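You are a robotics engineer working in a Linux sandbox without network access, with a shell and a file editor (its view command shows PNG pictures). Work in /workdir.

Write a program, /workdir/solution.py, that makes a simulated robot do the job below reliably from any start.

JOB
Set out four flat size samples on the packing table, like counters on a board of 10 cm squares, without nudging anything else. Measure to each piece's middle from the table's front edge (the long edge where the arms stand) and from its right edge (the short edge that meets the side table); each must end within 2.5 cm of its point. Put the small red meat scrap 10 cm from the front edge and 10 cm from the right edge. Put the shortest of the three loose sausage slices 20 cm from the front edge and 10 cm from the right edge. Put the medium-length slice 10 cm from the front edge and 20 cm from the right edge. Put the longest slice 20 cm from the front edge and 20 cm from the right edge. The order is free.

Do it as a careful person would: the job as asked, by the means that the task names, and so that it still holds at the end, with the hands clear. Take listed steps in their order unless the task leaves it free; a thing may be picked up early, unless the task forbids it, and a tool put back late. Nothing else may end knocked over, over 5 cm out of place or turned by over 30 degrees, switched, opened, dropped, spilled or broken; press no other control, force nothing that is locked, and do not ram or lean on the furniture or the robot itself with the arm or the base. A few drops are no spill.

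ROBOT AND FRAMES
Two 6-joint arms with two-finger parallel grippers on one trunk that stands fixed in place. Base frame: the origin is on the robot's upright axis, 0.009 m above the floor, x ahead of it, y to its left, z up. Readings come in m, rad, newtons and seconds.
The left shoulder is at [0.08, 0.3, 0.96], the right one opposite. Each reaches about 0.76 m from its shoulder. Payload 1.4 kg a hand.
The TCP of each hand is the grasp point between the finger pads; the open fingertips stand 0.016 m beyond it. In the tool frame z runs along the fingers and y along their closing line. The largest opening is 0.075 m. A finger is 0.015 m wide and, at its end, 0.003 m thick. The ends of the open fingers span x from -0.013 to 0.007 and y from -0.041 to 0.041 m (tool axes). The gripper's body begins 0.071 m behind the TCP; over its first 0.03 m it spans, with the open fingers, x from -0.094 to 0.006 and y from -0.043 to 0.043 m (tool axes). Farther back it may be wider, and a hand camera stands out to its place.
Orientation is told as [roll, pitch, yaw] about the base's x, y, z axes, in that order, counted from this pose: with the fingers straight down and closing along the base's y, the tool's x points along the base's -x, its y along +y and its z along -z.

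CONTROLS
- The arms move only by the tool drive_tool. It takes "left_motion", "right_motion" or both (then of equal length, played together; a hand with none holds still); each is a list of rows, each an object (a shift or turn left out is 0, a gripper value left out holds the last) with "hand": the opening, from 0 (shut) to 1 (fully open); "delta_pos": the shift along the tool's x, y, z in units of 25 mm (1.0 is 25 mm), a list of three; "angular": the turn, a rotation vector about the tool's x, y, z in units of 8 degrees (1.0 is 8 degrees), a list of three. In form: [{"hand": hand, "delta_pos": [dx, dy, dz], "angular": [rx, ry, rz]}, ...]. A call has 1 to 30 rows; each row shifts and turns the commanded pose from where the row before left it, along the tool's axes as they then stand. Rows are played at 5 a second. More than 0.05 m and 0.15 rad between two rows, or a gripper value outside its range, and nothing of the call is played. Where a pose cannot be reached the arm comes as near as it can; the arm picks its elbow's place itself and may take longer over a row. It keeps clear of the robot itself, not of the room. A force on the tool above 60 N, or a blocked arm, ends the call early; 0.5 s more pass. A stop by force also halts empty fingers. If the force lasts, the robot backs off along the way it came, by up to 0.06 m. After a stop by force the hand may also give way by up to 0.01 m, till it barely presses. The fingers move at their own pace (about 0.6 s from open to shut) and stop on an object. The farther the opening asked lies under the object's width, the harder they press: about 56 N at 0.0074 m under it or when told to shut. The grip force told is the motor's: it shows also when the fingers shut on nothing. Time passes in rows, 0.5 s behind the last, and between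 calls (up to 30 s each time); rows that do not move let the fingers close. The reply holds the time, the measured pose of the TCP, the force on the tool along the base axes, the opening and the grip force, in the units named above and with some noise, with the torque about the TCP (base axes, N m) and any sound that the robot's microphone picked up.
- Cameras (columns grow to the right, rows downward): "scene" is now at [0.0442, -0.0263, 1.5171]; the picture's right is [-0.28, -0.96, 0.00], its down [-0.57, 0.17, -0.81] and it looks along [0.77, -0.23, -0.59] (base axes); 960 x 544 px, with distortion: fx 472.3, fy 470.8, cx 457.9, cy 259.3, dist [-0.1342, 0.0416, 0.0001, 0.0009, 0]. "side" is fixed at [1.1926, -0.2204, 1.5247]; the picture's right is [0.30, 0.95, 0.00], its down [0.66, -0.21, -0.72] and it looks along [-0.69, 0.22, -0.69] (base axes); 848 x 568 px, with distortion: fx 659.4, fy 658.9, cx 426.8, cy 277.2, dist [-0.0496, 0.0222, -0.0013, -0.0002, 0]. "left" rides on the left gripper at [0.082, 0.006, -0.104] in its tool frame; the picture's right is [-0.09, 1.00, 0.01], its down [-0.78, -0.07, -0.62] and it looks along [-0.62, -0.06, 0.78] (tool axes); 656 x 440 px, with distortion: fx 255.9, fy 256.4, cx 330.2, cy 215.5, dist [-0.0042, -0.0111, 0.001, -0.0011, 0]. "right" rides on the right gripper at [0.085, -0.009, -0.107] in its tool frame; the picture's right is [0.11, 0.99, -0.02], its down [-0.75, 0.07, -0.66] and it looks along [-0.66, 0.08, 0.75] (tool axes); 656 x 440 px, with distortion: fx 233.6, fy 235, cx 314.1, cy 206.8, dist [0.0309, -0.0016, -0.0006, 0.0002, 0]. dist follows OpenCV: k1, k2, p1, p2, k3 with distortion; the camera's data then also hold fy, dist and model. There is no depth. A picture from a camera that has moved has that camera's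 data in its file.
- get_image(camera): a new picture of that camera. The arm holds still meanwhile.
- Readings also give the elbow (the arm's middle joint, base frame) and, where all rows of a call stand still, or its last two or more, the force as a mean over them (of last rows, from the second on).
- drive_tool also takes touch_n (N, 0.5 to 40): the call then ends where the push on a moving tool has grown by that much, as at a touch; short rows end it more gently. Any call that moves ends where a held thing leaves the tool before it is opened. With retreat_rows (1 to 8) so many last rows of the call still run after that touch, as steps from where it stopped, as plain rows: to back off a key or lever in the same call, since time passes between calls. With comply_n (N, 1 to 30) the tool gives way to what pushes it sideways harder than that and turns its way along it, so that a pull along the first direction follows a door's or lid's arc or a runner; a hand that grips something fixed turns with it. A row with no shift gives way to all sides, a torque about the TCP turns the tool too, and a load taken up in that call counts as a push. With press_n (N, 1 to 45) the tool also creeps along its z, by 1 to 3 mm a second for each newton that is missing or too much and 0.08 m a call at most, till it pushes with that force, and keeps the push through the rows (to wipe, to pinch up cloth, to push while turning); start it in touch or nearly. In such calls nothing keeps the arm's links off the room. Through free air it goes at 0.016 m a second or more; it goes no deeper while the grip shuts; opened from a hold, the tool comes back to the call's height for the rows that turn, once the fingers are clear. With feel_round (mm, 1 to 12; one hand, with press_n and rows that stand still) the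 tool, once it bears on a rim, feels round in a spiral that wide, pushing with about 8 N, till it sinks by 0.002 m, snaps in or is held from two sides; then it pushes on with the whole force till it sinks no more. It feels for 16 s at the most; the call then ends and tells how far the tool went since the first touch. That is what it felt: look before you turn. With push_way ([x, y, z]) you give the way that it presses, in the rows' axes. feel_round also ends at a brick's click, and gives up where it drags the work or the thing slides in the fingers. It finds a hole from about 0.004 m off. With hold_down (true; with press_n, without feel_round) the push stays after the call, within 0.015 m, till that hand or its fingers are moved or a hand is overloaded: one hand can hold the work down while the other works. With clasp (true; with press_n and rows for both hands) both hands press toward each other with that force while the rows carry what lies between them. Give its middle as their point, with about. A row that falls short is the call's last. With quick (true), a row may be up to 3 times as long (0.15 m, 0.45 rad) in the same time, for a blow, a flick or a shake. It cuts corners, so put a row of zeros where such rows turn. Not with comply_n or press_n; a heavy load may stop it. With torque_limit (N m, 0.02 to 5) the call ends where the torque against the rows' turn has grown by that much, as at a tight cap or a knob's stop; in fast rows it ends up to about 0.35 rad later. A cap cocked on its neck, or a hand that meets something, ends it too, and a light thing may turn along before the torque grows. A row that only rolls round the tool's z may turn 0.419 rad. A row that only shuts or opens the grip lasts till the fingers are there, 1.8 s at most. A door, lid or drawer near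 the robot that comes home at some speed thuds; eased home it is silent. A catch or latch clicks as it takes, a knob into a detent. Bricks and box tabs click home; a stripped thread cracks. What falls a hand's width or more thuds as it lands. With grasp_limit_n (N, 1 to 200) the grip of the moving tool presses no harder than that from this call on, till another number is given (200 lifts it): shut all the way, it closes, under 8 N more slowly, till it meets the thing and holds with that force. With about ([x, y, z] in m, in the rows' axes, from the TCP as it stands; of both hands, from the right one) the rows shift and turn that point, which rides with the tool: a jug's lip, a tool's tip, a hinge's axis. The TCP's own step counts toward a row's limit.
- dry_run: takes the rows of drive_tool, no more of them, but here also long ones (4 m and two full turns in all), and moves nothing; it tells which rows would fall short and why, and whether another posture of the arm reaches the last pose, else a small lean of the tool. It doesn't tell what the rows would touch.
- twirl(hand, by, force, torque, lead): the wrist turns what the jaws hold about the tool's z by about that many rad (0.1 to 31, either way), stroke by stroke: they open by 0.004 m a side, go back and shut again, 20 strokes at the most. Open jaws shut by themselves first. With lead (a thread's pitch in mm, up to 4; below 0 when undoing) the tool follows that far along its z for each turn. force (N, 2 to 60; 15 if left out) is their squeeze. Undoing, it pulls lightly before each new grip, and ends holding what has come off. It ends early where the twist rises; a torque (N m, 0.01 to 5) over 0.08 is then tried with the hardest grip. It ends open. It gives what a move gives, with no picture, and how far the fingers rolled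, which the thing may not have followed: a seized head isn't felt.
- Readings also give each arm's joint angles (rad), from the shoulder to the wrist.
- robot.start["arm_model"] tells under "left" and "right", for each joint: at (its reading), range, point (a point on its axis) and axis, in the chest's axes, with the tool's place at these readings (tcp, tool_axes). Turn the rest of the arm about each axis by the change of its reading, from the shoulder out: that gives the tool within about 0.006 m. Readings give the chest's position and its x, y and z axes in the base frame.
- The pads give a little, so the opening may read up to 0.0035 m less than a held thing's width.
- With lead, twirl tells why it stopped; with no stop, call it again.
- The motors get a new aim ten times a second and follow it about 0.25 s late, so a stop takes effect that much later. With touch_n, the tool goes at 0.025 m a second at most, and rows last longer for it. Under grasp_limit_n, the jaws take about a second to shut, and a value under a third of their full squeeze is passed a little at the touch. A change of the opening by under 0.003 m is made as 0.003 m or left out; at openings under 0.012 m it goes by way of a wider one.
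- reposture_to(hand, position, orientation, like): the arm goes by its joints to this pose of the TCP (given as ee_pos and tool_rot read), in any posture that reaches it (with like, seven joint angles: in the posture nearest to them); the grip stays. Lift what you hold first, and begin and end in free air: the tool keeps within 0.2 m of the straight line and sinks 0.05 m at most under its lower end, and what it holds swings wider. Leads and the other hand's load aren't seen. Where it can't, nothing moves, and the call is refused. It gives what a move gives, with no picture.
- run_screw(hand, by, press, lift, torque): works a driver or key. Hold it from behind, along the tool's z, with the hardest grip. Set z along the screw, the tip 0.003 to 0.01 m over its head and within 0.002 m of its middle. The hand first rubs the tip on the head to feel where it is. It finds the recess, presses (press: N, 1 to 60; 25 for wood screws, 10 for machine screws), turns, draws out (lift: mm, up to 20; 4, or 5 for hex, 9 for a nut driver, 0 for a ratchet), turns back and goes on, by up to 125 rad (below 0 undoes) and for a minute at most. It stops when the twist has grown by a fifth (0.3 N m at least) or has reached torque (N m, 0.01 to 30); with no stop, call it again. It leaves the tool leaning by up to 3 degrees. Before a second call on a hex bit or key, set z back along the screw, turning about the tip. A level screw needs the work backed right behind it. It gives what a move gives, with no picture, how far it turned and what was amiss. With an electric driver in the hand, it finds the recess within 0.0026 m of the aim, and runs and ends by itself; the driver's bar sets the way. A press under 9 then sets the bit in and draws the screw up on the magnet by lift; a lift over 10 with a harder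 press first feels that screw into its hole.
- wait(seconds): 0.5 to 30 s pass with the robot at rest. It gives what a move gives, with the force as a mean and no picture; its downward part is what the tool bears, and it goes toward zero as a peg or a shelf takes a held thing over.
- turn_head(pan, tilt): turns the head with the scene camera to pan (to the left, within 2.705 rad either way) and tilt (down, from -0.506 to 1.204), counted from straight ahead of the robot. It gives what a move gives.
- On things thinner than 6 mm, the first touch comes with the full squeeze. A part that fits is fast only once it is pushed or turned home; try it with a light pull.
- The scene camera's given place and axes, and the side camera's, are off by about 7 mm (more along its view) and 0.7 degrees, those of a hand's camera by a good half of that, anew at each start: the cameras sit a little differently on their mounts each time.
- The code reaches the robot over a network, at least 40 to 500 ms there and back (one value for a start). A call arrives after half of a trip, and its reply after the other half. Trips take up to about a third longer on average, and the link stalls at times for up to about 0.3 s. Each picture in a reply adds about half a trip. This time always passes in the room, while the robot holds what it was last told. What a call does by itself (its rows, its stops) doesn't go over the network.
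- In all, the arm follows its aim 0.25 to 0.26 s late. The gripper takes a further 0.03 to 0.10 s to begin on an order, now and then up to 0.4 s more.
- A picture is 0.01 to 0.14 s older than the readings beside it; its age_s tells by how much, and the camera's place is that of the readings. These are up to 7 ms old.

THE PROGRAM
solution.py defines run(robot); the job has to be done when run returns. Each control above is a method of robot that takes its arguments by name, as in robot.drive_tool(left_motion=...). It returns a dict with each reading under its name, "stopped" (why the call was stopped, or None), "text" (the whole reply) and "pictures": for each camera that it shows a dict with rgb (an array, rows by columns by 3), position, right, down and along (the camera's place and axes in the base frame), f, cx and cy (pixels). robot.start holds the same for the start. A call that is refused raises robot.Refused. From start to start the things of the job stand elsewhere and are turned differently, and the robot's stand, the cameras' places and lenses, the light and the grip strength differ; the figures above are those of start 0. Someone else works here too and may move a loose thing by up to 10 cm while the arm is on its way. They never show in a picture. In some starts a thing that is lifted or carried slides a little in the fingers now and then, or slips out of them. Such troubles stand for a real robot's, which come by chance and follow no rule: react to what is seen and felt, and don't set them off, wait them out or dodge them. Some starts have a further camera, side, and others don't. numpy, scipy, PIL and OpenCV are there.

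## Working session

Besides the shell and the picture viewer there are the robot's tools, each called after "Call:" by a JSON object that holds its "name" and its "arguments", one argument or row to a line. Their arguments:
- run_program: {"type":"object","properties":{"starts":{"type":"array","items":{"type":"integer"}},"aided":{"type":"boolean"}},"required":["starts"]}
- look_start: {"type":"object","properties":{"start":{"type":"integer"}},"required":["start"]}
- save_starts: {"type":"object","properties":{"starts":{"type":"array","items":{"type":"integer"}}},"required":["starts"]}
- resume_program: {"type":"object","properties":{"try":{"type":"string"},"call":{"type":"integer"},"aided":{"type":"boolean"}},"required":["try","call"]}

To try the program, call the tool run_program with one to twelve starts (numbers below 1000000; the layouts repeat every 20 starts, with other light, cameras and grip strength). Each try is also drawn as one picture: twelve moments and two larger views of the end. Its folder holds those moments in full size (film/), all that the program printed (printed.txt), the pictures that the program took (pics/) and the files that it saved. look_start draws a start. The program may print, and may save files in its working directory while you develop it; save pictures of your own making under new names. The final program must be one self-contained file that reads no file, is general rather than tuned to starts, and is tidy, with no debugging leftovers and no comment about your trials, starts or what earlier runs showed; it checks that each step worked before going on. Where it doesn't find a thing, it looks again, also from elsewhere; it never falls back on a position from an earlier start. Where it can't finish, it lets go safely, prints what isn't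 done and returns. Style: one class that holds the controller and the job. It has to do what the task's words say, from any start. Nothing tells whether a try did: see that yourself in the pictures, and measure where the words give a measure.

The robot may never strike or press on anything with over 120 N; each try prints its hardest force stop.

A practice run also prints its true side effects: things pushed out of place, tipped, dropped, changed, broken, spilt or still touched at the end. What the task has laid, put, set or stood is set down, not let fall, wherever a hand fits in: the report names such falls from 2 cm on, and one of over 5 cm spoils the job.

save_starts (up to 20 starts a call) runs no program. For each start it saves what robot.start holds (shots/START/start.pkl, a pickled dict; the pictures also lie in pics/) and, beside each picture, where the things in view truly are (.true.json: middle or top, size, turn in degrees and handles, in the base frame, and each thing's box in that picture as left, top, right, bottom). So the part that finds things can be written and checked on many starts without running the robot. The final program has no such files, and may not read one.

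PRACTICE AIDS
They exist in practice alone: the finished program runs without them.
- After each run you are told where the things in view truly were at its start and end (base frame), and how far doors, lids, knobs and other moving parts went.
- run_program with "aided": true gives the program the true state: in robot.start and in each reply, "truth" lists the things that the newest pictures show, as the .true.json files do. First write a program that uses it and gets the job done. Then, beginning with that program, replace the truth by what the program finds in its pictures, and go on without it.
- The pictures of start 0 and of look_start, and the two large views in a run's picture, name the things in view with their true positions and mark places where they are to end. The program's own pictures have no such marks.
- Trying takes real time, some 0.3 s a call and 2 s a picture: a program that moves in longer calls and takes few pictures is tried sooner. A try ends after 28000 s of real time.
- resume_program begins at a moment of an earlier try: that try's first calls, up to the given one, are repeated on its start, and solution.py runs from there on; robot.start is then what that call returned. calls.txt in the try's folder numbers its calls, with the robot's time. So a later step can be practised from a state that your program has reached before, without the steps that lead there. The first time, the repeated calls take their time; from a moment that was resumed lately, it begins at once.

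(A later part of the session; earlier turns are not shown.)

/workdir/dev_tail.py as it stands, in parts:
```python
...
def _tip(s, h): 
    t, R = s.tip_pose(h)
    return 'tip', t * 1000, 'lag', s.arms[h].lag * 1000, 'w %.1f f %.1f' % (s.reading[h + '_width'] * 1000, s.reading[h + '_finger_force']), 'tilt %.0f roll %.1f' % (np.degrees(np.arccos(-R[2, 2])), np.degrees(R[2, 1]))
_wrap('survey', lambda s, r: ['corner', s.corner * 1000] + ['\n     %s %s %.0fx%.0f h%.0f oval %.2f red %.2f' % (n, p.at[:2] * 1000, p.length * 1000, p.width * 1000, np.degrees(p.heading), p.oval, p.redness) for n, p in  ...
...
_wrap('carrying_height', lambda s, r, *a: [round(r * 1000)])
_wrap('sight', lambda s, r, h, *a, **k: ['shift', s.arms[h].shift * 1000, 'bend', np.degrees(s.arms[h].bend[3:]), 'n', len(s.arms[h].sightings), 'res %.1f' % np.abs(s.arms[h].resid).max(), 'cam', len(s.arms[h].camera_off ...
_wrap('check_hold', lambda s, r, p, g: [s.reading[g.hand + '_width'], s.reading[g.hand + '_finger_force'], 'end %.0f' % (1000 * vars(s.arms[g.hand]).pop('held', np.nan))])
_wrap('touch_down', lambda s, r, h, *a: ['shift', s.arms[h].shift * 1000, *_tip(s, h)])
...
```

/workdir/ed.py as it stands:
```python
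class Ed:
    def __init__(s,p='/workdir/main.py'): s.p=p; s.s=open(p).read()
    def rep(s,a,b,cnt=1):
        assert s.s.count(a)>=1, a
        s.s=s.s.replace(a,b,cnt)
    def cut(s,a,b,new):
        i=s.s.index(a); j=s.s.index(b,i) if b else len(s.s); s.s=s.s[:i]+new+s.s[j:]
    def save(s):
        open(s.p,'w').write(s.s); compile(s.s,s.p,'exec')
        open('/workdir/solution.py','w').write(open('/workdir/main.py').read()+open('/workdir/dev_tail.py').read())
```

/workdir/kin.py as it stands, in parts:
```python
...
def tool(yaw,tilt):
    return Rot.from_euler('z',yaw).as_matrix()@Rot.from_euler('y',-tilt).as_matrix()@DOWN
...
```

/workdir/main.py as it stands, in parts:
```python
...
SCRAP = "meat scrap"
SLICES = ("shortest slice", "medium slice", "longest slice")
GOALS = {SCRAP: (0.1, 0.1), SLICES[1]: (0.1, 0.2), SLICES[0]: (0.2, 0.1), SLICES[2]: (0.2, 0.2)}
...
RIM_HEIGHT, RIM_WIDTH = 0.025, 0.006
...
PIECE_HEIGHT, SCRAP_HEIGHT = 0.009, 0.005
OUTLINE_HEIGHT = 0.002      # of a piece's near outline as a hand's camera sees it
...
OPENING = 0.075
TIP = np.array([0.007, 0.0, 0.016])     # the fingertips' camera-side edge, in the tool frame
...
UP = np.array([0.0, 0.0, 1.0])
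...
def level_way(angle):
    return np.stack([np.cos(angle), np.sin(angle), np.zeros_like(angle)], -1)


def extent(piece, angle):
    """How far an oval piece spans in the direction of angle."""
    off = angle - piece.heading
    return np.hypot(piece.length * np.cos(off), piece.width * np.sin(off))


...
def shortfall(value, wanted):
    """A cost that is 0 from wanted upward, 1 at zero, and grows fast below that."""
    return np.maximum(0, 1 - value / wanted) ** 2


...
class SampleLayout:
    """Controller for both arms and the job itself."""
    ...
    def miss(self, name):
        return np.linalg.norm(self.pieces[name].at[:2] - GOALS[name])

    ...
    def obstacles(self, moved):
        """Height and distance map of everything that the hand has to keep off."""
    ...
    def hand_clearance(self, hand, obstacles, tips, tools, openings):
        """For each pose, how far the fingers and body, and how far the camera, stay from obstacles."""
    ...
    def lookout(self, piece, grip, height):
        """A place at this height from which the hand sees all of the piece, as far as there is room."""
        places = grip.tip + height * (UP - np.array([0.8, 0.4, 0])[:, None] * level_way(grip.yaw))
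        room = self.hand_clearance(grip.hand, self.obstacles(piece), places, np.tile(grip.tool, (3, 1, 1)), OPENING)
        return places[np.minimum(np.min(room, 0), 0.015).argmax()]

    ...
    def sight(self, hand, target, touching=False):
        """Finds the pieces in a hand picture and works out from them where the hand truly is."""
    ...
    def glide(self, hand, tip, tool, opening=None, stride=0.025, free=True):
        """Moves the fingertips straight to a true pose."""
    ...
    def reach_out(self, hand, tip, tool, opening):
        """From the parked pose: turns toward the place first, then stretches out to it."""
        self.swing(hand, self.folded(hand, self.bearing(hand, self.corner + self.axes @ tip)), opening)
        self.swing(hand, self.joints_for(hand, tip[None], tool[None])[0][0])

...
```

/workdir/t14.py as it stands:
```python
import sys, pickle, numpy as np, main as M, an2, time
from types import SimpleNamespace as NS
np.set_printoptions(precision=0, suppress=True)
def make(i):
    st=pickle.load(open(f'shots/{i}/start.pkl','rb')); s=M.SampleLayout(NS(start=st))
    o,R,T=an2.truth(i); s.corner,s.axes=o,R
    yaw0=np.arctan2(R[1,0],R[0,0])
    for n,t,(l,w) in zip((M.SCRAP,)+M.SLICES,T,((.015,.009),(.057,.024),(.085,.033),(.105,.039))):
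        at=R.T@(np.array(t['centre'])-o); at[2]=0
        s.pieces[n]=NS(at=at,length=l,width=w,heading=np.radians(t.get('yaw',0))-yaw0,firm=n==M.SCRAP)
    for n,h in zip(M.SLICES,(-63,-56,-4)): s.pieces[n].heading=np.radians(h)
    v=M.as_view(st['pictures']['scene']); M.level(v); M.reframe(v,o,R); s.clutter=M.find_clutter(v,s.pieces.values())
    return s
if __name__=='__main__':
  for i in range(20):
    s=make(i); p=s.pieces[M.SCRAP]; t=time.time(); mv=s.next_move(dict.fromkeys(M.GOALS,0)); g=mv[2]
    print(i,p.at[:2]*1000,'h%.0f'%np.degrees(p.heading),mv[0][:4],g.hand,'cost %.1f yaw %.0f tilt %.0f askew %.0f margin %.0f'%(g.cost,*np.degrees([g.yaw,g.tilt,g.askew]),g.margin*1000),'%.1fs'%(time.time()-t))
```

View /tmp/m1.png

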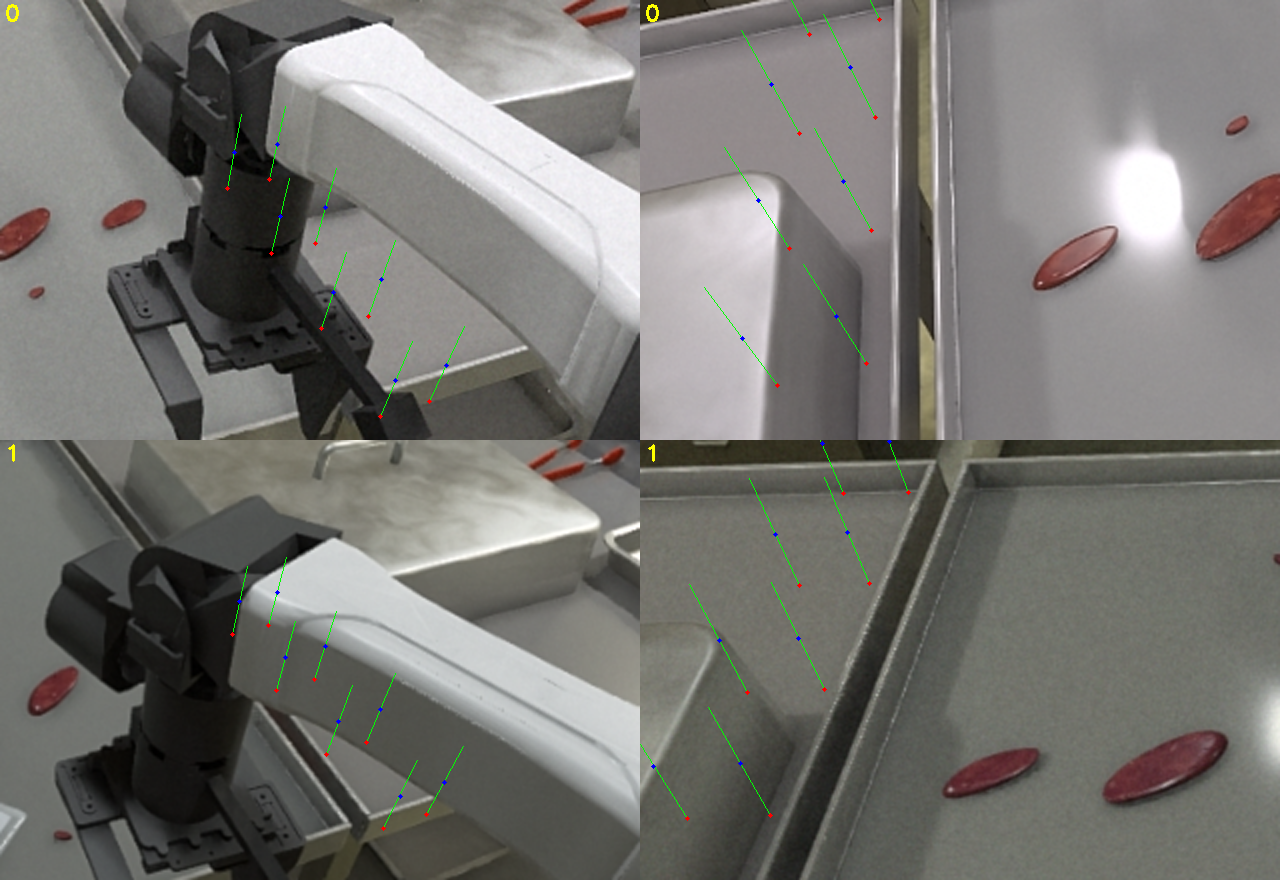

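View /tmp/m2.png

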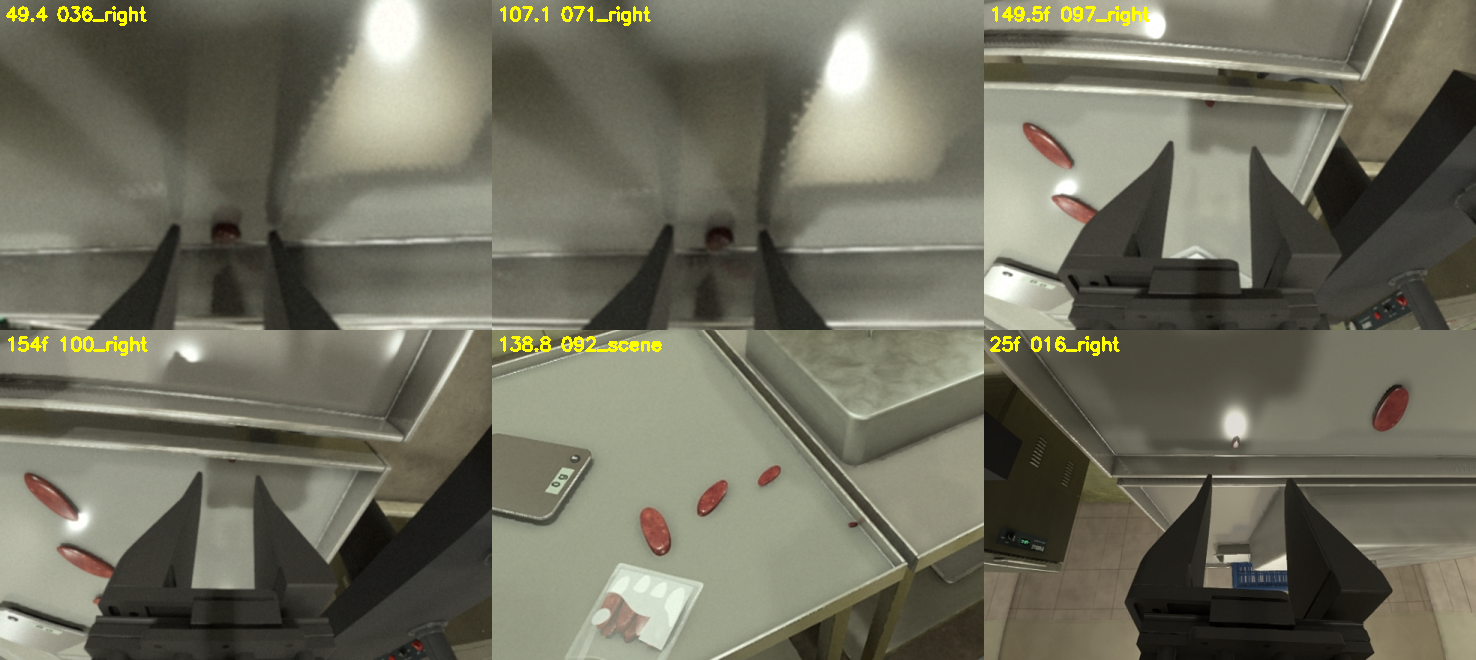

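```bash
cd /workdir && cp main.py main_v5.py && python3 - <<'EOF'
from ed import Ed
e=Ed()
e.rep('np.radians(np.arange(6, 49, 3))','np.radians(np.arange(0, 49, 3))')
e.rep('''def match_outline(piece, patch, eye):''','''def open_ground(piece, eye):
    """How far from the piece's middle toward the eye no rim hides the table."""
    way = eye - piece.at
    to_rim = min([(piece.at[i] - RIM_WIDTH / 2) / -way[i] for i in (0, 1) if way[i] < 0], default=1)
    return (to_rim - (RIM_HEIGHT - OUTLINE_HEIGHT) / way[2]) * np.linalg.norm(way[:2])


def match_outline(piece, patch, eye):''')
e.cut('''        depth = np.hypot(extent(piece, toward)''','''    angles = toward +''','''        front = ((patch.cells - patch.at[:2]) @ way[:2]).max()
        depth = max(np.hypot(extent(piece, toward) + 0.002, slant * SCRAP_HEIGHT) / 2, front)
        middle = patch.at + (front - min(depth, open_ground(piece, eye))) * way
        return (piece.at, middle) if abs(extent(patch, toward + np.pi / 2) - piece.length) < 0.012 else None
''')
e.rep('''        self.reach_out(hand, self.lookout(piece, grip, 0.075), grip.tool, max(grip.opening, 0.05))
        self.sight(hand, piece)
''','''        lookout = self.lookout(piece, grip, 0.075)
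        self.reach_out(hand, lookout, grip.tool, max(grip.opening, 0.05))
        if not self.sight(hand, piece, needed=False):
            self.glide(hand, lookout + 0.035 * grip.tool[:, 1], grip.tool)
            self.sight(hand, piece, needed=True)
''')
e.rep('''grip.tool, grip.opening)
        self.sight(hand, piece)
''','''grip.tool, grip.opening)
        self.sight(hand, piece, needed=not piece.firm)      # glare or a rim may hide the small scrap
''')
e.rep('self.sight(hand, piece, touching=True)','self.sight(hand, piece, needed=not piece.firm, touching=True)')
e.rep('''    def sight(self, hand, target, touching=False):
        """Finds the pieces in a hand picture and works out from them where the hand truly is."""''','''    def sight(self, hand, target, needed, touching=False):
        """Works out where the hand truly is from the pieces in its picture; tells if the target is among them."""''')
e.cut('''        fade = 0.35 if touching''','''        for piece in [target] if touching''','''        fresh, seen = [], False
''')
e.rep('arm.sightings.append((sideways,','fresh.append((sideways,')
e.rep('''        trust = np.diag([1 / arm.doubt''','''        fade = 1 if not seen else 0.35 if touching else 0.6
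        arm.sightings = [(fade * rows, fade * sums) for rows, sums in arm.sightings] + fresh
        trust = np.diag([1 / arm.doubt''')
e.rep('''        arm.resid = rows @ shift - sums
        if not seen or np''','''        if needed and not seen or np''')
e.rep('''            arm.doubt = 0.006
''','''            arm.doubt = 0.006
        return seen
''')
e.rep('''                self.arms[hand].held = ahead.min() + piece.length / 2
''','')
e.rep('''        arm.lag = tcp - aim[0]
''','')
e.cut('''        places = grip.tip + height * (UP''','''    def plan_release''','''        ahead = np.array([-0.8 * height, -0.4 * height, 0, 0.02, 0.04])
        places = grip.tip + height * UP + ahead[:, None] * level_way(grip.yaw)
        tools = np.tile(grip.tool, (len(places), 1, 1))
        room = np.min(self.hand_clearance(grip.hand, self.obstacles(piece), places, tools, OPENING), 0)
        in_view = [open_ground(piece, eye) for eye in places + grip.tool @ (self.arms[grip.hand].housing - TIP)]
        return places[(2 * np.minimum(room, 0.015) + np.minimum(in_view, 0.016)).argmax()]

''')
e.rep('''        awkward = 2.5 * np.sin(askew) ** 2 + piece.firm * (np.sin(askew) ** 2 + 3 * np.sin(2 * askew) ** 4)
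''','''        awkward = 2.5 * np.sin(askew) ** 2 + slant ** 4 + 0.3 * shortfall(slant, 0.15) + 0.1 * yaw ** 2
        if piece.firm:      # tilted fingers reach down to it only with a narrow corner
            awkward += np.sin(askew) ** 2 + 3 * slant ** 3 + (1 + 3 * slant) * np.sin(2 * askew) ** 4
        for failed in self.failed_yaws[piece.name][1:]:
            awkward += 1.5 * np.exp(-((yaw - failed) / 0.3) ** 2)
''')
e.rep('''        behind = 0.0065 * (1 - tilt / np.radians(42))[:, None]''','''        slant = tilt / np.radians(42)
        behind = 0.006 * (1 - slant)[:, None]''')
e.rep(''' + awkward
                        + (tilt / np.radians(42)) ** 4 + 0.1 * yaw ** 2)''',''' + awkward)''')
e.rep('''            piece.firm = name == SCRAP''','''            piece.name, piece.firm = name, name == SCRAP''')
e.rep('''        self.scrap_flat = True
''','''        self.scrap_flat = True
        self.failed_yaws = {name: [] for name in GOALS}
''')
e.rep('''                    print(f"Setback with the {name}: {setback}.")
''','''                    print(f"Setback with the {name}: {setback}.")
                    self.failed_yaws[name].append(grip.yaw)
''')
e.save()
EOF
sed -i "s/ 'lag', s.arms\[h\].lag \* 1000,//; s/'res %.1f' % np.abs(s.arms\[h\].resid).max()/'seen', r/; s/, 'end %.0f' % (1000 \* vars(s.arms\[g.hand\]).pop('held', np.nan))/, 'end nan'/" dev_tail.py
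sed -i 's/firm=n==M.SCRAP/firm=n==M.SCRAP,name=n/; s/s.clutter=M.find_clutter(v,s.pieces.values())/x,y=np.meshgrid(M.PLAN_SPAN,M.PLAN_SPAN,indexing="ij"); s.clutter=(abs(x-.115)<.085)\&(abs(y-.377)<.09)/' t14.py
sed -i "s/,'%.1fs'%(time.time()-t))/,(s.lookout(p,g,.075)-g.tip)[:2]@M.level_way(g.yaw)[:2]\/\/.001,(s.lookout(p,g,.04)-g.tip)[:2]@M.level_way(g.yaw)[:2]\/\/.001)/" t14.py
python3 -c "
from ed import Ed
Ed().save()"; python3 t14.py
```

```text
0 [200. 191.] h113 meat right cost 2.0 yaw -50 tilt 30 askew -17 margin 13 -61.0 -32.0
1 [ 92. 243.] h64 meat right cost 0.2 yaw 65 tilt 12 askew -1 margin 13 -60.0 -32.0
2 [229.  92.] h-19 meat right cost 0.0 yaw -20 tilt 9 askew 1 margin 13 -61.0 -33.0
3 [124.  28.] h-153 meat right cost 3.6 yaw 20 tilt 6 askew 7 margin 6 0.0 20.0
4 [63. 27.] h28 meat right cost 3.3 yaw 40 tilt 0 askew -12 margin 6 0.0 0.0
5 [217. 207.] h171 meat right cost 0.0 yaw -10 tilt 9 askew 1 margin 13 -61.0 -32.0
6 [182.  39.] h63 meat right cost 4.5 yaw -5 tilt 18 askew 68 margin 9 -61.0 -32.0
7 [ 27. 136.] h102 meat right cost 3.4 yaw -5 tilt 6 askew -73 margin 13 40.0 40.0
8 [141.  29.] h-94 meat right cost 1.0 yaw 85 tilt 0 askew 1 margin 13 0.0 19.0
9 [196. 132.] h129 meat right cost 0.1 yaw -50 tilt 6 askew -1 margin 13 -61.0 -32.0
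10 [219. 106.] h-172 meat right cost 0.0 yaw 10 tilt 6 askew -2 margin 13 -61.0 -32.0
11 [188. 147.] h-45 meat right cost 0.1 yaw -45 tilt 6 askew 0 margin 13 -60.0 -33.0
12 [27. 29.] h-15 meat left cost 3.0 yaw 0 tilt 6 askew -15 margin 6 40.0 40.0
13 [160. 154.] h-70 meat right cost 0.2 yaw -70 tilt 6 askew 0 margin 13 -60.0 -33.0
14 [176. 218.] h-29 meat left cost 0.1 yaw -30 tilt 12 askew 1 margin 13 -60.0 -32.0
15 [138. 188.] h-72 meat right cost 0.7 yaw -85 tilt 0 askew 13 margin 13 -61.0 -32.0
16 [234.  88.] h152 meat right cost 0.7 yaw -20 tilt 18 askew -8 margin 13 -61.0 -33.0
17 [120.  21.] h60 meat right cost 2.3 yaw 90 tilt 0 askew -30 margin 13 40.0 40.0
18 [218. 130.] h120 meat right cost 0.1 yaw -60 tilt 6 askew 0 margin 13 -60.0 -32.0
19 [200.  73.] h4 meat right cost 0.2 yaw 5 tilt 15 askew -1 margin 13 -60.0 -32.0
```

```bash
cd /workdir && cat > scrap_tail.py <<'EOF'

MOST_MOVES = 6
_nm = SampleLayout.next_move
def _only(self, tries):
    m = _nm(self, dict(tries, **{n: 9 for n in SLICES}))
    return m if m and m[0] == SCRAP else None
SampleLayout.next_move = _only
SampleLayout.report = lambda s: print(SCRAP in s.pieces and round(s.miss(SCRAP), 3), s.scrap_flat)
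EOF
cat main.py dev_tail.py scrap_tail.py > solution.py
```

```text
(no output)
```

Call:
{"name": "run_program", "arguments": {
  "starts": [8,17,37,28,6,27,32,24],
  "aided": true
}}

```text
start 8: the program ran to its end; ended at 337 s after 190 calls; force stops 0; side effects: none; picture: runs/021_start8/film.png
truly, at the start (base frame, m): sausage scrap middle [0.467, -0.342, 0.853], turned -92.0 degrees; loose sausage slice middle [0.601, -0.291, 0.854]; loose sausage slice middle [0.598, -0.181, 0.854]; loose sausage slice middle [0.572, -0.072, 0.855]; lower pouch of the fan middle [0.503, 0.511, 0.853]; lower pouch of the fan middle [0.504, 0.51, 0.851]; top pouch of the fan middle [0.485, 0.528, 0.853]; lower pouch of the fan middle [0.488, 0.526, 0.851]; lower pouch of the fan middle [0.5, 0.519, 0.852]; part-filled pouch middle [0.428, 0.005, 0.862]; slice of the part-filled pouch middle [0.472, 0.024, 0.862]; slice of the part-filled pouch middle [0.46, 0.02, 0.855]; slice of the part-filled pouch middle [0.455, 0.0, 0.862]; slice of the part-filled pouch middle [0.438, -0.004, 0.855]; slice of the part-filled pouch middle [0.437, -0.022, 0.862]; slice of the part-filled pouch middle [0.418, -0.031, 0.855]
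truly, at the end (base frame, m): sausage scrap middle [0.425, -0.274, 0.853], turned -84.0 degrees; packing table top [0.708, 0.634, 0.851], turned -88.0 degrees; loose sausage slice middle [0.601, -0.291, 0.854]; loose sausage slice middle [0.598, -0.181, 0.854]; loose sausage slice middle [0.572, -0.072, 0.855]; top pouch of the fan middle [0.485, 0.528, 0.853]; lower pouch of the fan middle [0.488, 0.526, 0.851]; lower pouch of the fan middle [0.5, 0.519, 0.852]; lower pouch of the fan middle [0.503, 0.511, 0.853]; lower pouch of the fan middle [0.504, 0.51, 0.851]
Setback with the meat scrap: it is not between the fingers.
Setback with the meat scrap: it is not between the fingers.
Setback with the meat scrap: the fingers closed on nothing.
Setback with the meat scrap: it is not between the fingers.
Setback with the meat scrap: it is not between the fingers.
0.004 True

start 17: the program ran to its end; ended at 295 s after 157 calls; force stops 0; side effects: none; picture: runs/021_start17/film.png
truly, at the start (base frame, m): sausage scrap middle [0.447, -0.379, 0.848], turned 62.0 degrees; loose sausage slice middle [0.602, -0.32, 0.849]; loose sausage slice middle [0.6, -0.211, 0.85]; loose sausage slice middle [0.575, -0.101, 0.85]; top pouch of the fan middle [0.492, 0.499, 0.848]; lower pouch of the fan middle [0.51, 0.482, 0.848]; lower pouch of the fan middle [0.496, 0.497, 0.846]; lower pouch of the fan middle [0.511, 0.481, 0.847]; lower pouch of the fan middle [0.507, 0.49, 0.847]; part-filled pouch middle [0.432, -0.023, 0.857]; slice of the part-filled pouch middle [0.475, -0.005, 0.857]; slice of the part-filled pouch middle [0.464, -0.009, 0.85]; slice of the part-filled pouch middle [0.458, -0.029, 0.858]; slice of the part-filled pouch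 middle [0.441, -0.032, 0.85]; slice of the part-filled pouch middle [0.44, -0.051, 0.858]; slice of the part-filled pouch middle [0.422, -0.059, 0.85]
truly, at the end (base frame, m): sausage scrap middle [0.426, -0.303, 0.849], turned 72.0 degrees; loose sausage slice middle [0.602, -0.32, 0.849]; loose sausage slice middle [0.6, -0.211, 0.85]; loose sausage slice middle [0.575, -0.101, 0.85]; top pouch of the fan middle [0.492, 0.499, 0.848]; lower pouch of the fan middle [0.496, 0.497, 0.846]; lower pouch of the fan middle [0.507, 0.49, 0.847]; lower pouch of the fan middle [0.51, 0.482, 0.848]; lower pouch of the fan middle [0.511, 0.481, 0.847]
Setback with the meat scrap: it is not between the fingers.
Setback with the meat scrap: the pieces do not lie as they were mapped.
Setback with the meat scrap: it is not between the fingers.
Setback with the meat scrap: it is not between the fingers.
0.005 True

start 37: the program ran to its end; ended at 67 s after 38 calls; force stops 0; side effects: none; picture: runs/021_start37/film.png
truly, at the start (base frame, m): sausage scrap middle [0.447, -0.379, 0.848], turned 62.0 degrees; loose sausage slice middle [0.602, -0.32, 0.849]; loose sausage slice middle [0.6, -0.211, 0.85]; loose sausage slice middle [0.575, -0.101, 0.85]; top pouch of the fan middle [0.492, 0.499, 0.848]; lower pouch of the fan middle [0.51, 0.482, 0.848]; lower pouch of the fan middle [0.496, 0.497, 0.846]; lower pouch of the fan middle [0.511, 0.481, 0.847]; lower pouch of the fan middle [0.507, 0.49, 0.847]; part-filled pouch middle [0.432, -0.023, 0.857]; slice of the part-filled pouch middle [0.475, -0.005, 0.857]; slice of the part-filled pouch middle [0.464, -0.009, 0.85]; slice of the part-filled pouch middle [0.458, -0.029,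 0.858]; slice of the part-filled pouch middle [0.441, -0.032, 0.85]; slice of the part-filled pouch middle [0.44, -0.051, 0.858]; slice of the part-filled pouch middle [0.422, -0.059, 0.85]
truly, at the end (base frame, m): sausage scrap middle [0.423, -0.304, 0.849], turned 81.0 degrees; loose sausage slice middle [0.602, -0.32, 0.849]; loose sausage slice middle [0.6, -0.211, 0.85]; loose sausage slice middle [0.575, -0.101, 0.85]; top pouch of the fan middle [0.492, 0.499, 0.848]; lower pouch of the fan middle [0.496, 0.497, 0.846]; lower pouch of the fan middle [0.507, 0.49, 0.847]; lower pouch of the fan middle [0.51, 0.482, 0.848]; lower pouch of the fan middle [0.511, 0.481, 0.847]
0.004 True

start 28: the program ran to its end; ended at 70 s after 38 calls; force stops 0; side effects: none; picture: runs/021_start28/film.png
truly, at the start (base frame, m): sausage scrap middle [0.467, -0.342, 0.853], turned -92.0 degrees; loose sausage slice middle [0.601, -0.291, 0.854]; loose sausage slice middle [0.598, -0.181, 0.854]; loose sausage slice middle [0.572, -0.072, 0.855]; lower pouch of the fan middle [0.503, 0.511, 0.853]; lower pouch of the fan middle [0.504, 0.51, 0.851]; top pouch of the fan middle [0.485, 0.528, 0.853]; lower pouch of the fan middle [0.488, 0.526, 0.851]; lower pouch of the fan middle [0.5, 0.519, 0.852]; part-filled pouch middle [0.428, 0.005, 0.862]; slice of the part-filled pouch middle [0.472, 0.024, 0.862]; slice of the part-filled pouch middle [0.46, 0.02, 0.855]; slice of the part-filled pouch middle [0.455, 0.0, 0.862]; slice of the part-filled pouch middle [0.438, -0.004, 0.855]; slice of the part-filled pouch middle [0.437, -0.022, 0.862]; slice of the part-filled pouch middle [0.418, -0.031, 0.855]
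truly, at the end (base frame, m): sausage scrap middle [0.421, -0.272, 0.853], turned -86.0 degrees; loose sausage slice middle [0.601, -0.291, 0.854]; loose sausage slice middle [0.598, -0.181, 0.854]; loose sausage slice middle [0.572, -0.072, 0.855]; top pouch of the fan middle [0.485, 0.528, 0.853]; lower pouch of the fan middle [0.488, 0.526, 0.851]; lower pouch of the fan middle [0.5, 0.519, 0.852]; lower pouch of the fan middle [0.503, 0.511, 0.853]; lower pouch of the fan middle [0.504, 0.51, 0.851]
0.003 True

start 6: the program ran to its end; ended at 115 s after 70 calls; force stops 0; side effects: none; picture: runs/021_start6/film.png
truly, at the start (base frame, m): sausage scrap middle [0.586, -0.361, 0.844], turned 68.0 degrees; packing table top [0.739, 0.612, 0.841], turned -85.0 degrees; loose sausage slice middle [0.677, -0.317, 0.844]; loose sausage slice middle [0.668, -0.208, 0.845]; loose sausage slice middle [0.638, -0.1, 0.846]; part-filled pouch middle [0.49, -0.03, 0.852]; slice of the part-filled pouch middle [0.475, -0.074, 0.853]; slice of the part-filled pouch middle [0.482, -0.066, 0.845]; slice of the part-filled pouch middle [0.5, -0.038, 0.845]; slice of the part-filled pouch middle [0.5, -0.057, 0.853]; slice of the part-filled pouch middle [0.517, -0.034, 0.853]; slice of the part-filled pouch middle [0.521, -0.013, 0.845]; slice of the part-filled pouch middle [0.533, -0.009, 0.853]
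truly, at the end (base frame, m): sausage scrap middle [0.499, -0.308, 0.844], turned -2.0 degrees; packing table top [0.739, 0.612, 0.841], turned -85.0 degrees; loose sausage slice middle [0.677, -0.317, 0.844]; loose sausage slice middle [0.668, -0.208, 0.845]; loose sausage slice middle [0.638, -0.1, 0.846]; top pouch of the fan middle [0.522, 0.496, 0.844]; lower pouch of the fan middle [0.525, 0.493, 0.842]; lower pouch of the fan middle [0.537, 0.487, 0.843]; lower pouch of the fan middle [0.54, 0.479, 0.843]; lower pouch of the fan middle [0.541, 0.479, 0.842]
Setback with the meat scrap: it is not between the fingers.
0.004 True

start 27: the program ran to its end; ended at 107 s after 69 calls; force stops 0; side effects: none; picture: runs/021_start27/film.png
truly, at the start (base frame, m): sausage scrap middle [0.355, -0.253, 0.855], turned 105.0 degrees; packing table top [0.695, 0.628, 0.852], turned -87.0 degrees; loose sausage slice middle [0.607, -0.299, 0.855]; loose sausage slice middle [0.602, -0.189, 0.856]; loose sausage slice middle [0.574, -0.081, 0.857]; slice of the part-filled pouch middle [0.413, -0.051, 0.863]; slice of the part-filled pouch middle [0.419, -0.043, 0.856]; slice of the part-filled pouch middle [0.438, -0.034, 0.864]; part-filled pouch middle [0.429, -0.007, 0.863]; slice of the part-filled pouch middle [0.439, -0.016, 0.856]; slice of the part-filled pouch middle [0.455, -0.012, 0.864]; slice of the part-filled pouch middle [0.46, 0.009, 0.856]; slice of the part-filled pouch middle [0.472, 0.013, 0.863]; lower pouch of the fan middle [0.493, 0.501, 0.854]; lower pouch of the fan middle [0.494, 0.5, 0.853]; top pouch of the fan middle [0.475, 0.517, 0.855]
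truly, at the end (base frame, m): sausage scrap middle [0.431, -0.286, 0.855], turned 106.0 degrees; packing table top [0.695, 0.628, 0.852], turned -87.0 degrees; loose sausage slice middle [0.607, -0.299, 0.855]; loose sausage slice middle [0.602, -0.189, 0.856]; loose sausage slice middle [0.574, -0.081, 0.857]; top pouch of the fan middle [0.475, 0.517, 0.855]; lower pouch of the fan middle [0.478, 0.515, 0.852]; lower pouch of the fan middle [0.489, 0.508, 0.853]; lower pouch of the fan middle [0.493, 0.501, 0.854]; lower pouch of the fan middle [0.494, 0.5, 0.853]
0.0 True

start 32: the program ran to its end; ended at 53 s after 36 calls; force stops 0; side effects: none; picture: runs/021_start32/film.png
truly, at the start (base frame, m): sausage scrap middle [0.366, 0.126, 0.852], turned -8.0 degrees; loose sausage slice middle [0.609, 0.201, 0.852]; loose sausage slice middle [0.597, 0.31, 0.853]; loose sausage slice middle [0.563, 0.417, 0.854]; slice of the part-filled pouch middle [0.399, 0.437, 0.861]; slice of the part-filled pouch middle [0.406, 0.445, 0.853]; slice of the part-filled pouch middle [0.424, 0.455, 0.861]; part-filled pouch middle [0.413, 0.482, 0.86]; slice of the part-filled pouch middle [0.423, 0.474, 0.853]; slice of the part-filled pouch middle [0.44, 0.479, 0.861]; slice of the part-filled pouch middle [0.443, 0.5, 0.853]; slice of the part-filled pouch middle [0.455, 0.504, 0.861]; steel tray middle [0.623, -0.603, 0.869], turned -79.0 degrees
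truly, at the end (base frame, m): sausage scrap middle [0.43, 0.207, 0.852], turned -6.0 degrees; packing table top [0.64, 1.131, 0.849], turned -83.0 degrees; loose sausage slice middle [0.609, 0.201, 0.852]; loose sausage slice middle [0.597, 0.31, 0.853]; loose sausage slice middle [0.563, 0.417, 0.854]; slice of the part-filled pouch middle [0.399, 0.437, 0.861]; part-filled pouch middle [0.413, 0.482, 0.86]; slice of the part-filled pouch middle [0.406, 0.445, 0.853]; slice of the part-filled pouch middle [0.424, 0.455, 0.861]; slice of the part-filled pouch middle [0.423, 0.474, 0.853]; slice of the part-filled pouch middle [0.44, 0.479, 0.861]; slice of the part-filled pouch middle [0.443, 0.5, 0.853]; slice of the part-filled pouch middle [0.455, 0.504, 0.861]; steel tray middle [0.623, -0.603, 0.869], turned -79.0 degrees
0.001 True

start 24: the program ran to its end; ended at 51 s after 36 calls; force stops 0; side effects: none; picture: runs/021_start24/film.png
truly, at the start (base frame, m): sausage scrap middle [0.46, -0.363, 0.856], turned 34.0 degrees; packing table top [0.715, 0.636, 0.854], turned -84.0 degrees; loose sausage slice middle [0.667, -0.293, 0.857]; loose sausage slice middle [0.657, -0.184, 0.858]; loose sausage slice middle [0.624, -0.077, 0.858]; slice of the part-filled pouch middle [0.462, -0.053, 0.865]; slice of the part-filled pouch middle [0.468, -0.045, 0.858]; slice of the part-filled pouch middle [0.486, -0.036, 0.866]; part-filled pouch middle [0.476, -0.009, 0.865]; slice of the part-filled pouch middle [0.486, -0.017, 0.858]; slice of the part-filled pouch middle [0.503, -0.013, 0.866]; slice of the part-filled pouch middle [0.506, 0.008, 0.858]; slice of the part-filled pouch middle [0.518, 0.012, 0.865]; top pouch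 of the fan middle [0.499, 0.517, 0.856]; lower pouch of the fan middle [0.503, 0.514, 0.854]; lower pouch of the fan middle [0.518, 0.501, 0.856]
truly, at the end (base frame, m): sausage scrap middle [0.49, -0.286, 0.857], turned 16.0 degrees; packing table top [0.715, 0.636, 0.854], turned -84.0 degrees; loose sausage slice middle [0.667, -0.293, 0.857]; loose sausage slice middle [0.657, -0.184, 0.858]; loose sausage slice middle [0.624, -0.077, 0.858]; top pouch of the fan middle [0.499, 0.517, 0.856]; lower pouch of the fan middle [0.503, 0.514, 0.854]; lower pouch of the fan middle [0.514, 0.508, 0.855]; lower pouch of the fan middle [0.518, 0.501, 0.856]; lower pouch of the fan middle [0.519, 0.5, 0.855]
0.001 True
```

```bash
cd /workdir && python3 moves.py runs/021*; grep -v plan_grip runs/021_start8/debug.txt | sed -n 6,34p | sed -E 's/ +/ /g' | cut -c1-130; T=$(grep -B1 -h -e "' *$" runs/021_start8/debug.txt | head -0); for s in 8 17; do grep -B3 'plan_release' runs/021_start$s/debug.txt | grep -v jaws | grep glide | awk '{printf "%s ", $1-1.5}'; echo; done
```

```text
s17 t16 mea r (117,20) 13x9 y85 t0 a-35 td2 7.0/3.0x3  -> (116,20) 13x9 check_hold it is not between the finger
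s17 t76 mea r (116,20) 13x9 y85 t0 a-31 td0 []  -> (117,20) 13x9 sight the pieces do not lie as the
s17 t99 mea r (117,20) 13x9 y70 t0 a-23 td2 17.2/3.3x2 9.1/0.0, -> (112,21) 12x9 check_hold it is not between the finger
s17 t169 mea r (112,21) 12x9 y90 t0 a-32 td2 19.8/3.0x2 8.3/0.0, -> (112,21) 12x9 check_hold it is not between the finger
s17 t238 mea r (112,21) 12x9 y-90 t27 a-29 td1 9.1/22.7x2 9.1/22.9, 9.1/22.8, -> (98,96) 13x9
s24 t14 mea r (62,26) 17x9 y0 t6 a16 td1 9.0/4.5x2 9.0/4.7, 9.0/4.5, -> (99,99) 17x8
s27 t15 mea r (25,137) 13x8 y0 t6 a-79 td2 17.0/3.4x2 16.1/6.9, 16.1/6.7, -> (98,103) 13x9
s27 t63 mea r (98,103) 13x9 y-75 t6 a-2 td1 9.0/5.5x2 8.7/4.9, 8.7/4.6, -> (100,100) 13x9
s28 t16 mea r (141,28) 16x9 y95 t0 a3 td1 8.4/10.4x2 8.1/8.4, 8.1/8.3, -> (97,100) 16x9
s32 t13 mea l (25,27) 17x9 y-5 t12 a-5 td1 8.8/6.1x2 8.7/5.8, 8.7/6.1, -> (99,100) 16x9
s37 t15 mea r (119,22) 14x10 y80 t0 a-32 td1 8.4/6.0x3 8.4/5.7, 8.4/5.1, -> (97,97) 14x10
s6 t18 mea r (178,39) 13x11 y20 t18 a31 td1 8.5/4.6x3 7.7/0.1, -> (188,41) 15x10 check_hold it is not between the finger
s6 t70 mea r (188,41) 15x10 y0 t18 a-1 td1 9.1/4.2x2 9.0/3.6, 9.0/3.8, -> (97,97) 16x8
s8 t15 mea r (138,27) 16x9 y95 t0 a5 td1 8.4/24.2x2 8.4/24.7, -> (140,29) 16x9 check_hold it is not between the finger
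s8 t67 mea r (140,29) 16x9 y100 t0 a2 td1 8.4/33.5x2 8.4/0.0, -> (139,30) 16x9 check_hold it is not between the finger
s8 t119 mea r (139,30) 16x9 y-85 t27 a14 td1 16.1/0.4x7  -> (143,10) 17x9
s8 t173 mea r (143,10) 17x9 y90 t0 a19 td1 23.8/3.3x2 7.3/4.8, -> (143,10) 16x8 check_hold it is not between the finger
s8 t231 mea r (143,10) 16x8 y90 t0 a18 td1 19.9/3.4x2  -> (142,10) 17x8 check_hold it is not between the finger
s8 t282 mea r (142,10) 17x8 y90 t0 a19 td1 8.8/5.8x2 8.8/5.0, 8.8/4.7, -> (98,96) 17x9
 25.4 #14 sight shift [ -8.3 -13.8 -5.1] bend [-1. -4.8 -0.3 -0. ] n 3 seen True cam 2 tip [137.4 43.9 72.7]
 28.1 #15 glide tip [136.1 40.6 39.3] w 35.0 f 0.0 tilt 0 roll 0.3
 29.5 #17 sight shift [-4.6 -9.2 -6.1] bend [-0.8 -3.9 -0.5 -0.3] n 6 seen True cam 2 tip [137.9 42.5 37.8]
 31.5 #18 glide tip [137.9 19.1 19.4] w 35.0 f 0.1 tilt 0 roll -0.0
 33.4 #19 glide tip [138.5 21.4 -2.9] w 35.0 f 0.1 tilt 0 roll -0.1
 34.4 #20 glide tip [139.5 20.8 -5.2] w 35.0 f 0.0 tilt 0 roll -0.4
 35.4 #21 glide tip [139.6 20.9 -5.7] w 35.0 f 0.0 tilt 0 roll -0.4
 36.6 #22 glide tip [139.6 20.7 -5.7] w 35.0 f 0.0 tilt 0 roll -0.3
 36.6 #22 touch_down shift [-4.6 -9.2 -0.4] tip [139.6 20.7 -0. ] w 35.0 f 0.0 tilt 0 roll -0.3
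 38.0 #24 sight shift [-2.8 -7.4 -0.4] bend [-0.7 -3.3 -0.1 -0.5] n 7 seen True cam 2 tip [140.6 19.9 -0.3]
 39.6 #25 glide tip [140.7 20.3 -0.1] w 35.0 f 0.0 tilt 1 roll -0.7
 41.5 #26 jaws tip [138.6 20.1 -0.5] w 23.1 f 0.3 tilt 1 roll -0.6
 44.2 #27 jaws tip [138.3 20.1 -0.5] w 8.4 f 24.2 tilt 1 roll -0.5
 44.2 #27 plan_release [100.6 92.5 0. ] yaw 95
 44.2 #27 carrying_height 16
 45.6 #28 glide tip [138.9 19.3 14.2] w 8.4 f 24.7 tilt 0 roll 0.0
 45.6 #28 check_hold 0.0084 24.7 end nan
 49.0 #30 glide tip [102.3 93. 15.8] w 8.8 f 0.0 tilt 0 roll 0.0
 !! check_hold Setback('it is not between the fingers')
 52.5 #33 glide tip [101.5 93.2 -0.7] w 8.8 f 0.1 tilt 0 roll 0.2
 53.5 #34 glide tip [101.5 93.5 -0.7] w 8.8 f 0.0 tilt 0 roll 0.1
 54.9 #35 glide tip [101.4 92.8 -1. ] w 8.8 f 0.0 tilt 0 roll -0.0
 54.9 #35 touch_down shift [-2.8 -7.4 0.6] tip [101.4 92.8 0. ] w 8.8 f 0.0 tilt 0 roll -0.0
 56.7 #36 jaws tip [94.8 92.6 0.4] w 22.4 f 0.0 tilt 2 roll 1.5
 58.6 #37 glide tip [96. 91.7 29. ] w 22.4 f 0.0 tilt 0 roll -0.0
 59.9 #38 glide tip [95.9 91.9 73.8] w 22.4 f 0.0 tilt 0 roll -0.1
 67.1 #41 survey corner [ 333.1 -370.8 850. ] 
 shortest slice [273.5 75. ] 55x23 h115 oval 0.99 red 0.71 
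 medium slice [274.3 183.6] 84x33 h127 oval 0.98 red 0.71 
38.1 89 194.8 252.7 304.9 
131.1 202.4 263 
```

```bash
cd /workdir && cat > solution.py <<'EOF'
def run(robot):
    def look(tag):
        r = robot.get_image(camera='right'); t = [t for t in r['truth'] if 'scrap' in t['name']]
        print(tag, r['right_ee_pos'], r['right_width'], r['right_finger_force'], r['right_ft_force'], t and (t[0]['centre'], t[0]['yaw'], t[0]['tilt'], t[0]['size']))
    look('pinched')
    for k in range(4):
        r = robot.drive_tool(right_motion=[{'delta_pos': [0, 0, -0.3]}]); look('up' + str(r['stopped']))
    robot.wait(seconds=3); look('wait')
    r = robot.drive_tool(right_motion=[{'delta_pos': [-0.4, 0, 0]}] * 3); look('moved' + str(r['stopped']))
EOF
```

```text
(no output)
```

Call:
{"name": "resume_program", "arguments": {
  "try": "021_start8",
  "call": 27,
  "aided": true
}}

```text
start 8: the program crashed; ended at 45 s after 1 calls; force stops 0; side effects: scrap is still touched; picture: runs/022_start8/film.png
truly, at the start (base frame, m): sausage scrap middle [0.467, -0.342, 0.853], turned -92.0 degrees; loose sausage slice middle [0.601, -0.291, 0.854]; loose sausage slice middle [0.598, -0.181, 0.854]; loose sausage slice middle [0.572, -0.072, 0.855]; lower pouch of the fan middle [0.503, 0.511, 0.853]; lower pouch of the fan middle [0.504, 0.51, 0.851]; top pouch of the fan middle [0.485, 0.528, 0.853]; lower pouch of the fan middle [0.488, 0.526, 0.851]; lower pouch of the fan middle [0.5, 0.519, 0.852]; part-filled pouch middle [0.428, 0.005, 0.862]; slice of the part-filled pouch middle [0.472, 0.024, 0.862]; slice of the part-filled pouch middle [0.46, 0.02, 0.855]; slice of the part-filled pouch middle [0.455, 0.0, 0.862]; slice of the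 part-filled pouch middle [0.438, -0.004, 0.855]; slice of the part-filled pouch middle [0.437, -0.022, 0.862]; slice of the part-filled pouch middle [0.418, -0.031, 0.855]
truly, at the end (base frame, m): sausage scrap middle [0.468, -0.342, 0.853], turned -91.0 degrees; packing table top [0.708, 0.634, 0.851], turned -88.0 degrees; loose sausage slice middle [0.601, -0.291, 0.854]; loose sausage slice middle [0.598, -0.181, 0.854]; loose sausage slice middle [0.572, -0.072, 0.855]; slice of the part-filled pouch middle [0.411, -0.038, 0.862]; slice of the part-filled pouch middle [0.418, -0.031, 0.855]; slice of the part-filled pouch middle [0.437, -0.022, 0.862]; top pouch of the fan middle [0.485, 0.528, 0.853]; lower pouch of the fan middle [0.488, 0.526, 0.851]; lower pouch of the fan middle [0.5, 0.519, 0.852]; lower pouch of the fan middle [0.503, 0.511, 0.853]; lower pouch of the fan middle [0.504, 0.51, 0.851]; slice of the part-filled pouch middle [0.438, -0.004, 0.855]; slice of the part-filled pouch middle [0.455, 0.0, 0.862]; part-filled pouch middle [0.428, 0.005, 0.862]
Traceback (most recent call last):
  File "solution.py", line 5, in run
    look('pinched')
    ~~~~^^^^^^^^^^^
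  File "solution.py", line 4, in look
    print(tag, r['right_ee_pos'], r['right_width'], r['right_finger_force'], r['right_ft_force'], t and (t[0]['centre'], t[0]['yaw'], t[0]['tilt'], t[0]['size']))
               ~^^^^^^^^^^^^^^^^
KeyError: 'right_ee_pos'
```

```bash
cd /workdir && sed -i "s/^        print(tag, r\[/        r = robot.wait(seconds=0.5); print(tag, r[/" solution.py
```

```text
(no output)
```

Call:
{"name": "resume_program", "arguments": {
  "try": "021_start8",
  "call": 27,
  "aided": true
}}

```text
start 8: the program ran to its end; ended at 67 s after 20 calls; force stops 0; side effects: scrap is still touched; picture: runs/023_start8/film.png
truly, at the start (base frame, m): sausage scrap middle [0.467, -0.342, 0.853], turned -92.0 degrees; loose sausage slice middle [0.601, -0.291, 0.854]; loose sausage slice middle [0.598, -0.181, 0.854]; loose sausage slice middle [0.572, -0.072, 0.855]; lower pouch of the fan middle [0.503, 0.511, 0.853]; lower pouch of the fan middle [0.504, 0.51, 0.851]; top pouch of the fan middle [0.485, 0.528, 0.853]; lower pouch of the fan middle [0.488, 0.526, 0.851]; lower pouch of the fan middle [0.5, 0.519, 0.852]; part-filled pouch middle [0.428, 0.005, 0.862]; slice of the part-filled pouch middle [0.472, 0.024, 0.862]; slice of the part-filled pouch middle [0.46, 0.02, 0.855]; slice of the part-filled pouch middle [0.455, 0.0, 0.862]; slice of the part-filled pouch middle [0.438, -0.004, 0.855]; slice of the part-filled pouch middle [0.437, -0.022, 0.862]; slice of the part-filled pouch middle [0.418, -0.031, 0.855]
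truly, at the end (base frame, m): sausage scrap middle [0.465, -0.314, 0.871], turned -91.0 degrees; packing table top [0.708, 0.634, 0.851], turned -88.0 degrees; loose sausage slice middle [0.601, -0.291, 0.854]; loose sausage slice middle [0.598, -0.181, 0.854]; loose sausage slice middle [0.572, -0.072, 0.855]; slice of the part-filled pouch middle [0.411, -0.038, 0.862]; slice of the part-filled pouch middle [0.418, -0.031, 0.855]; slice of the part-filled pouch middle [0.437, -0.022, 0.862]; slice of the part-filled pouch middle [0.438, -0.004, 0.855]; slice of the part-filled pouch middle [0.455, 0.0, 0.862]; part-filled pouch middle [0.428, 0.005, 0.862]; top pouch of the fan middle [0.485, 0.528, 0.853]; lower pouch of the fan middle [0.488, 0.526, 0.851]; lower pouch of the fan middle [0.5, 0.519, 0.852]; slice of the part-filled pouch middle [0.46, 0.02, 0.855]; lower pouch of the fan middle [0.503, 0.511, 0.853]
pinched [0.467, -0.3424, 0.8639] 0.0084 24.4 [1.5, 1.0, 1.9] ([0.468, -0.342, 0.853], -91.0, 0, [0.018, 0.01, 0.005])
upstopped in row 1 (right hand): the held thing left the tool; the commanded pose is now the measured one [0.465, -0.3428, 0.8645] 0.0088 7.3 [-0.4, -0.5, -0.3] ([0.466, -0.342, 0.853], -91.0, 0, [0.018, 0.01, 0.005])
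upNone [0.4635, -0.3427, 0.868] 0.0088 7.2 [0.2, -0.1, -1.5] ([0.464, -0.342, 0.857], -91.0, 1, [0.018, 0.01, 0.005])
upNone [0.4627, -0.3422, 0.8724] 0.0088 7.4 [0.8, -0.8, -1.7] ([0.463, -0.342, 0.86], -91.0, 1, [0.018, 0.01, 0.005])
upNone [0.4648, -0.3425, 0.8799] 0.0088 7.5 [1.6, 0.1, -1.8] ([0.465, -0.342, 0.868], -91.0, 1, [0.018, 0.01, 0.005])
wait [0.4649, -0.3425, 0.88] 0.0088 7.7 [0.3, 0.9, -2.1] ([0.465, -0.342, 0.868], -91.0, 1, [0.018, 0.01, 0.005])
movedNone [0.4642, -0.3145, 0.8824] 0.0088 6.8 [3.4, 0.4, -1.0] ([0.465, -0.314, 0.871], -91.0, 0, [0.018, 0.01, 0.005])
```

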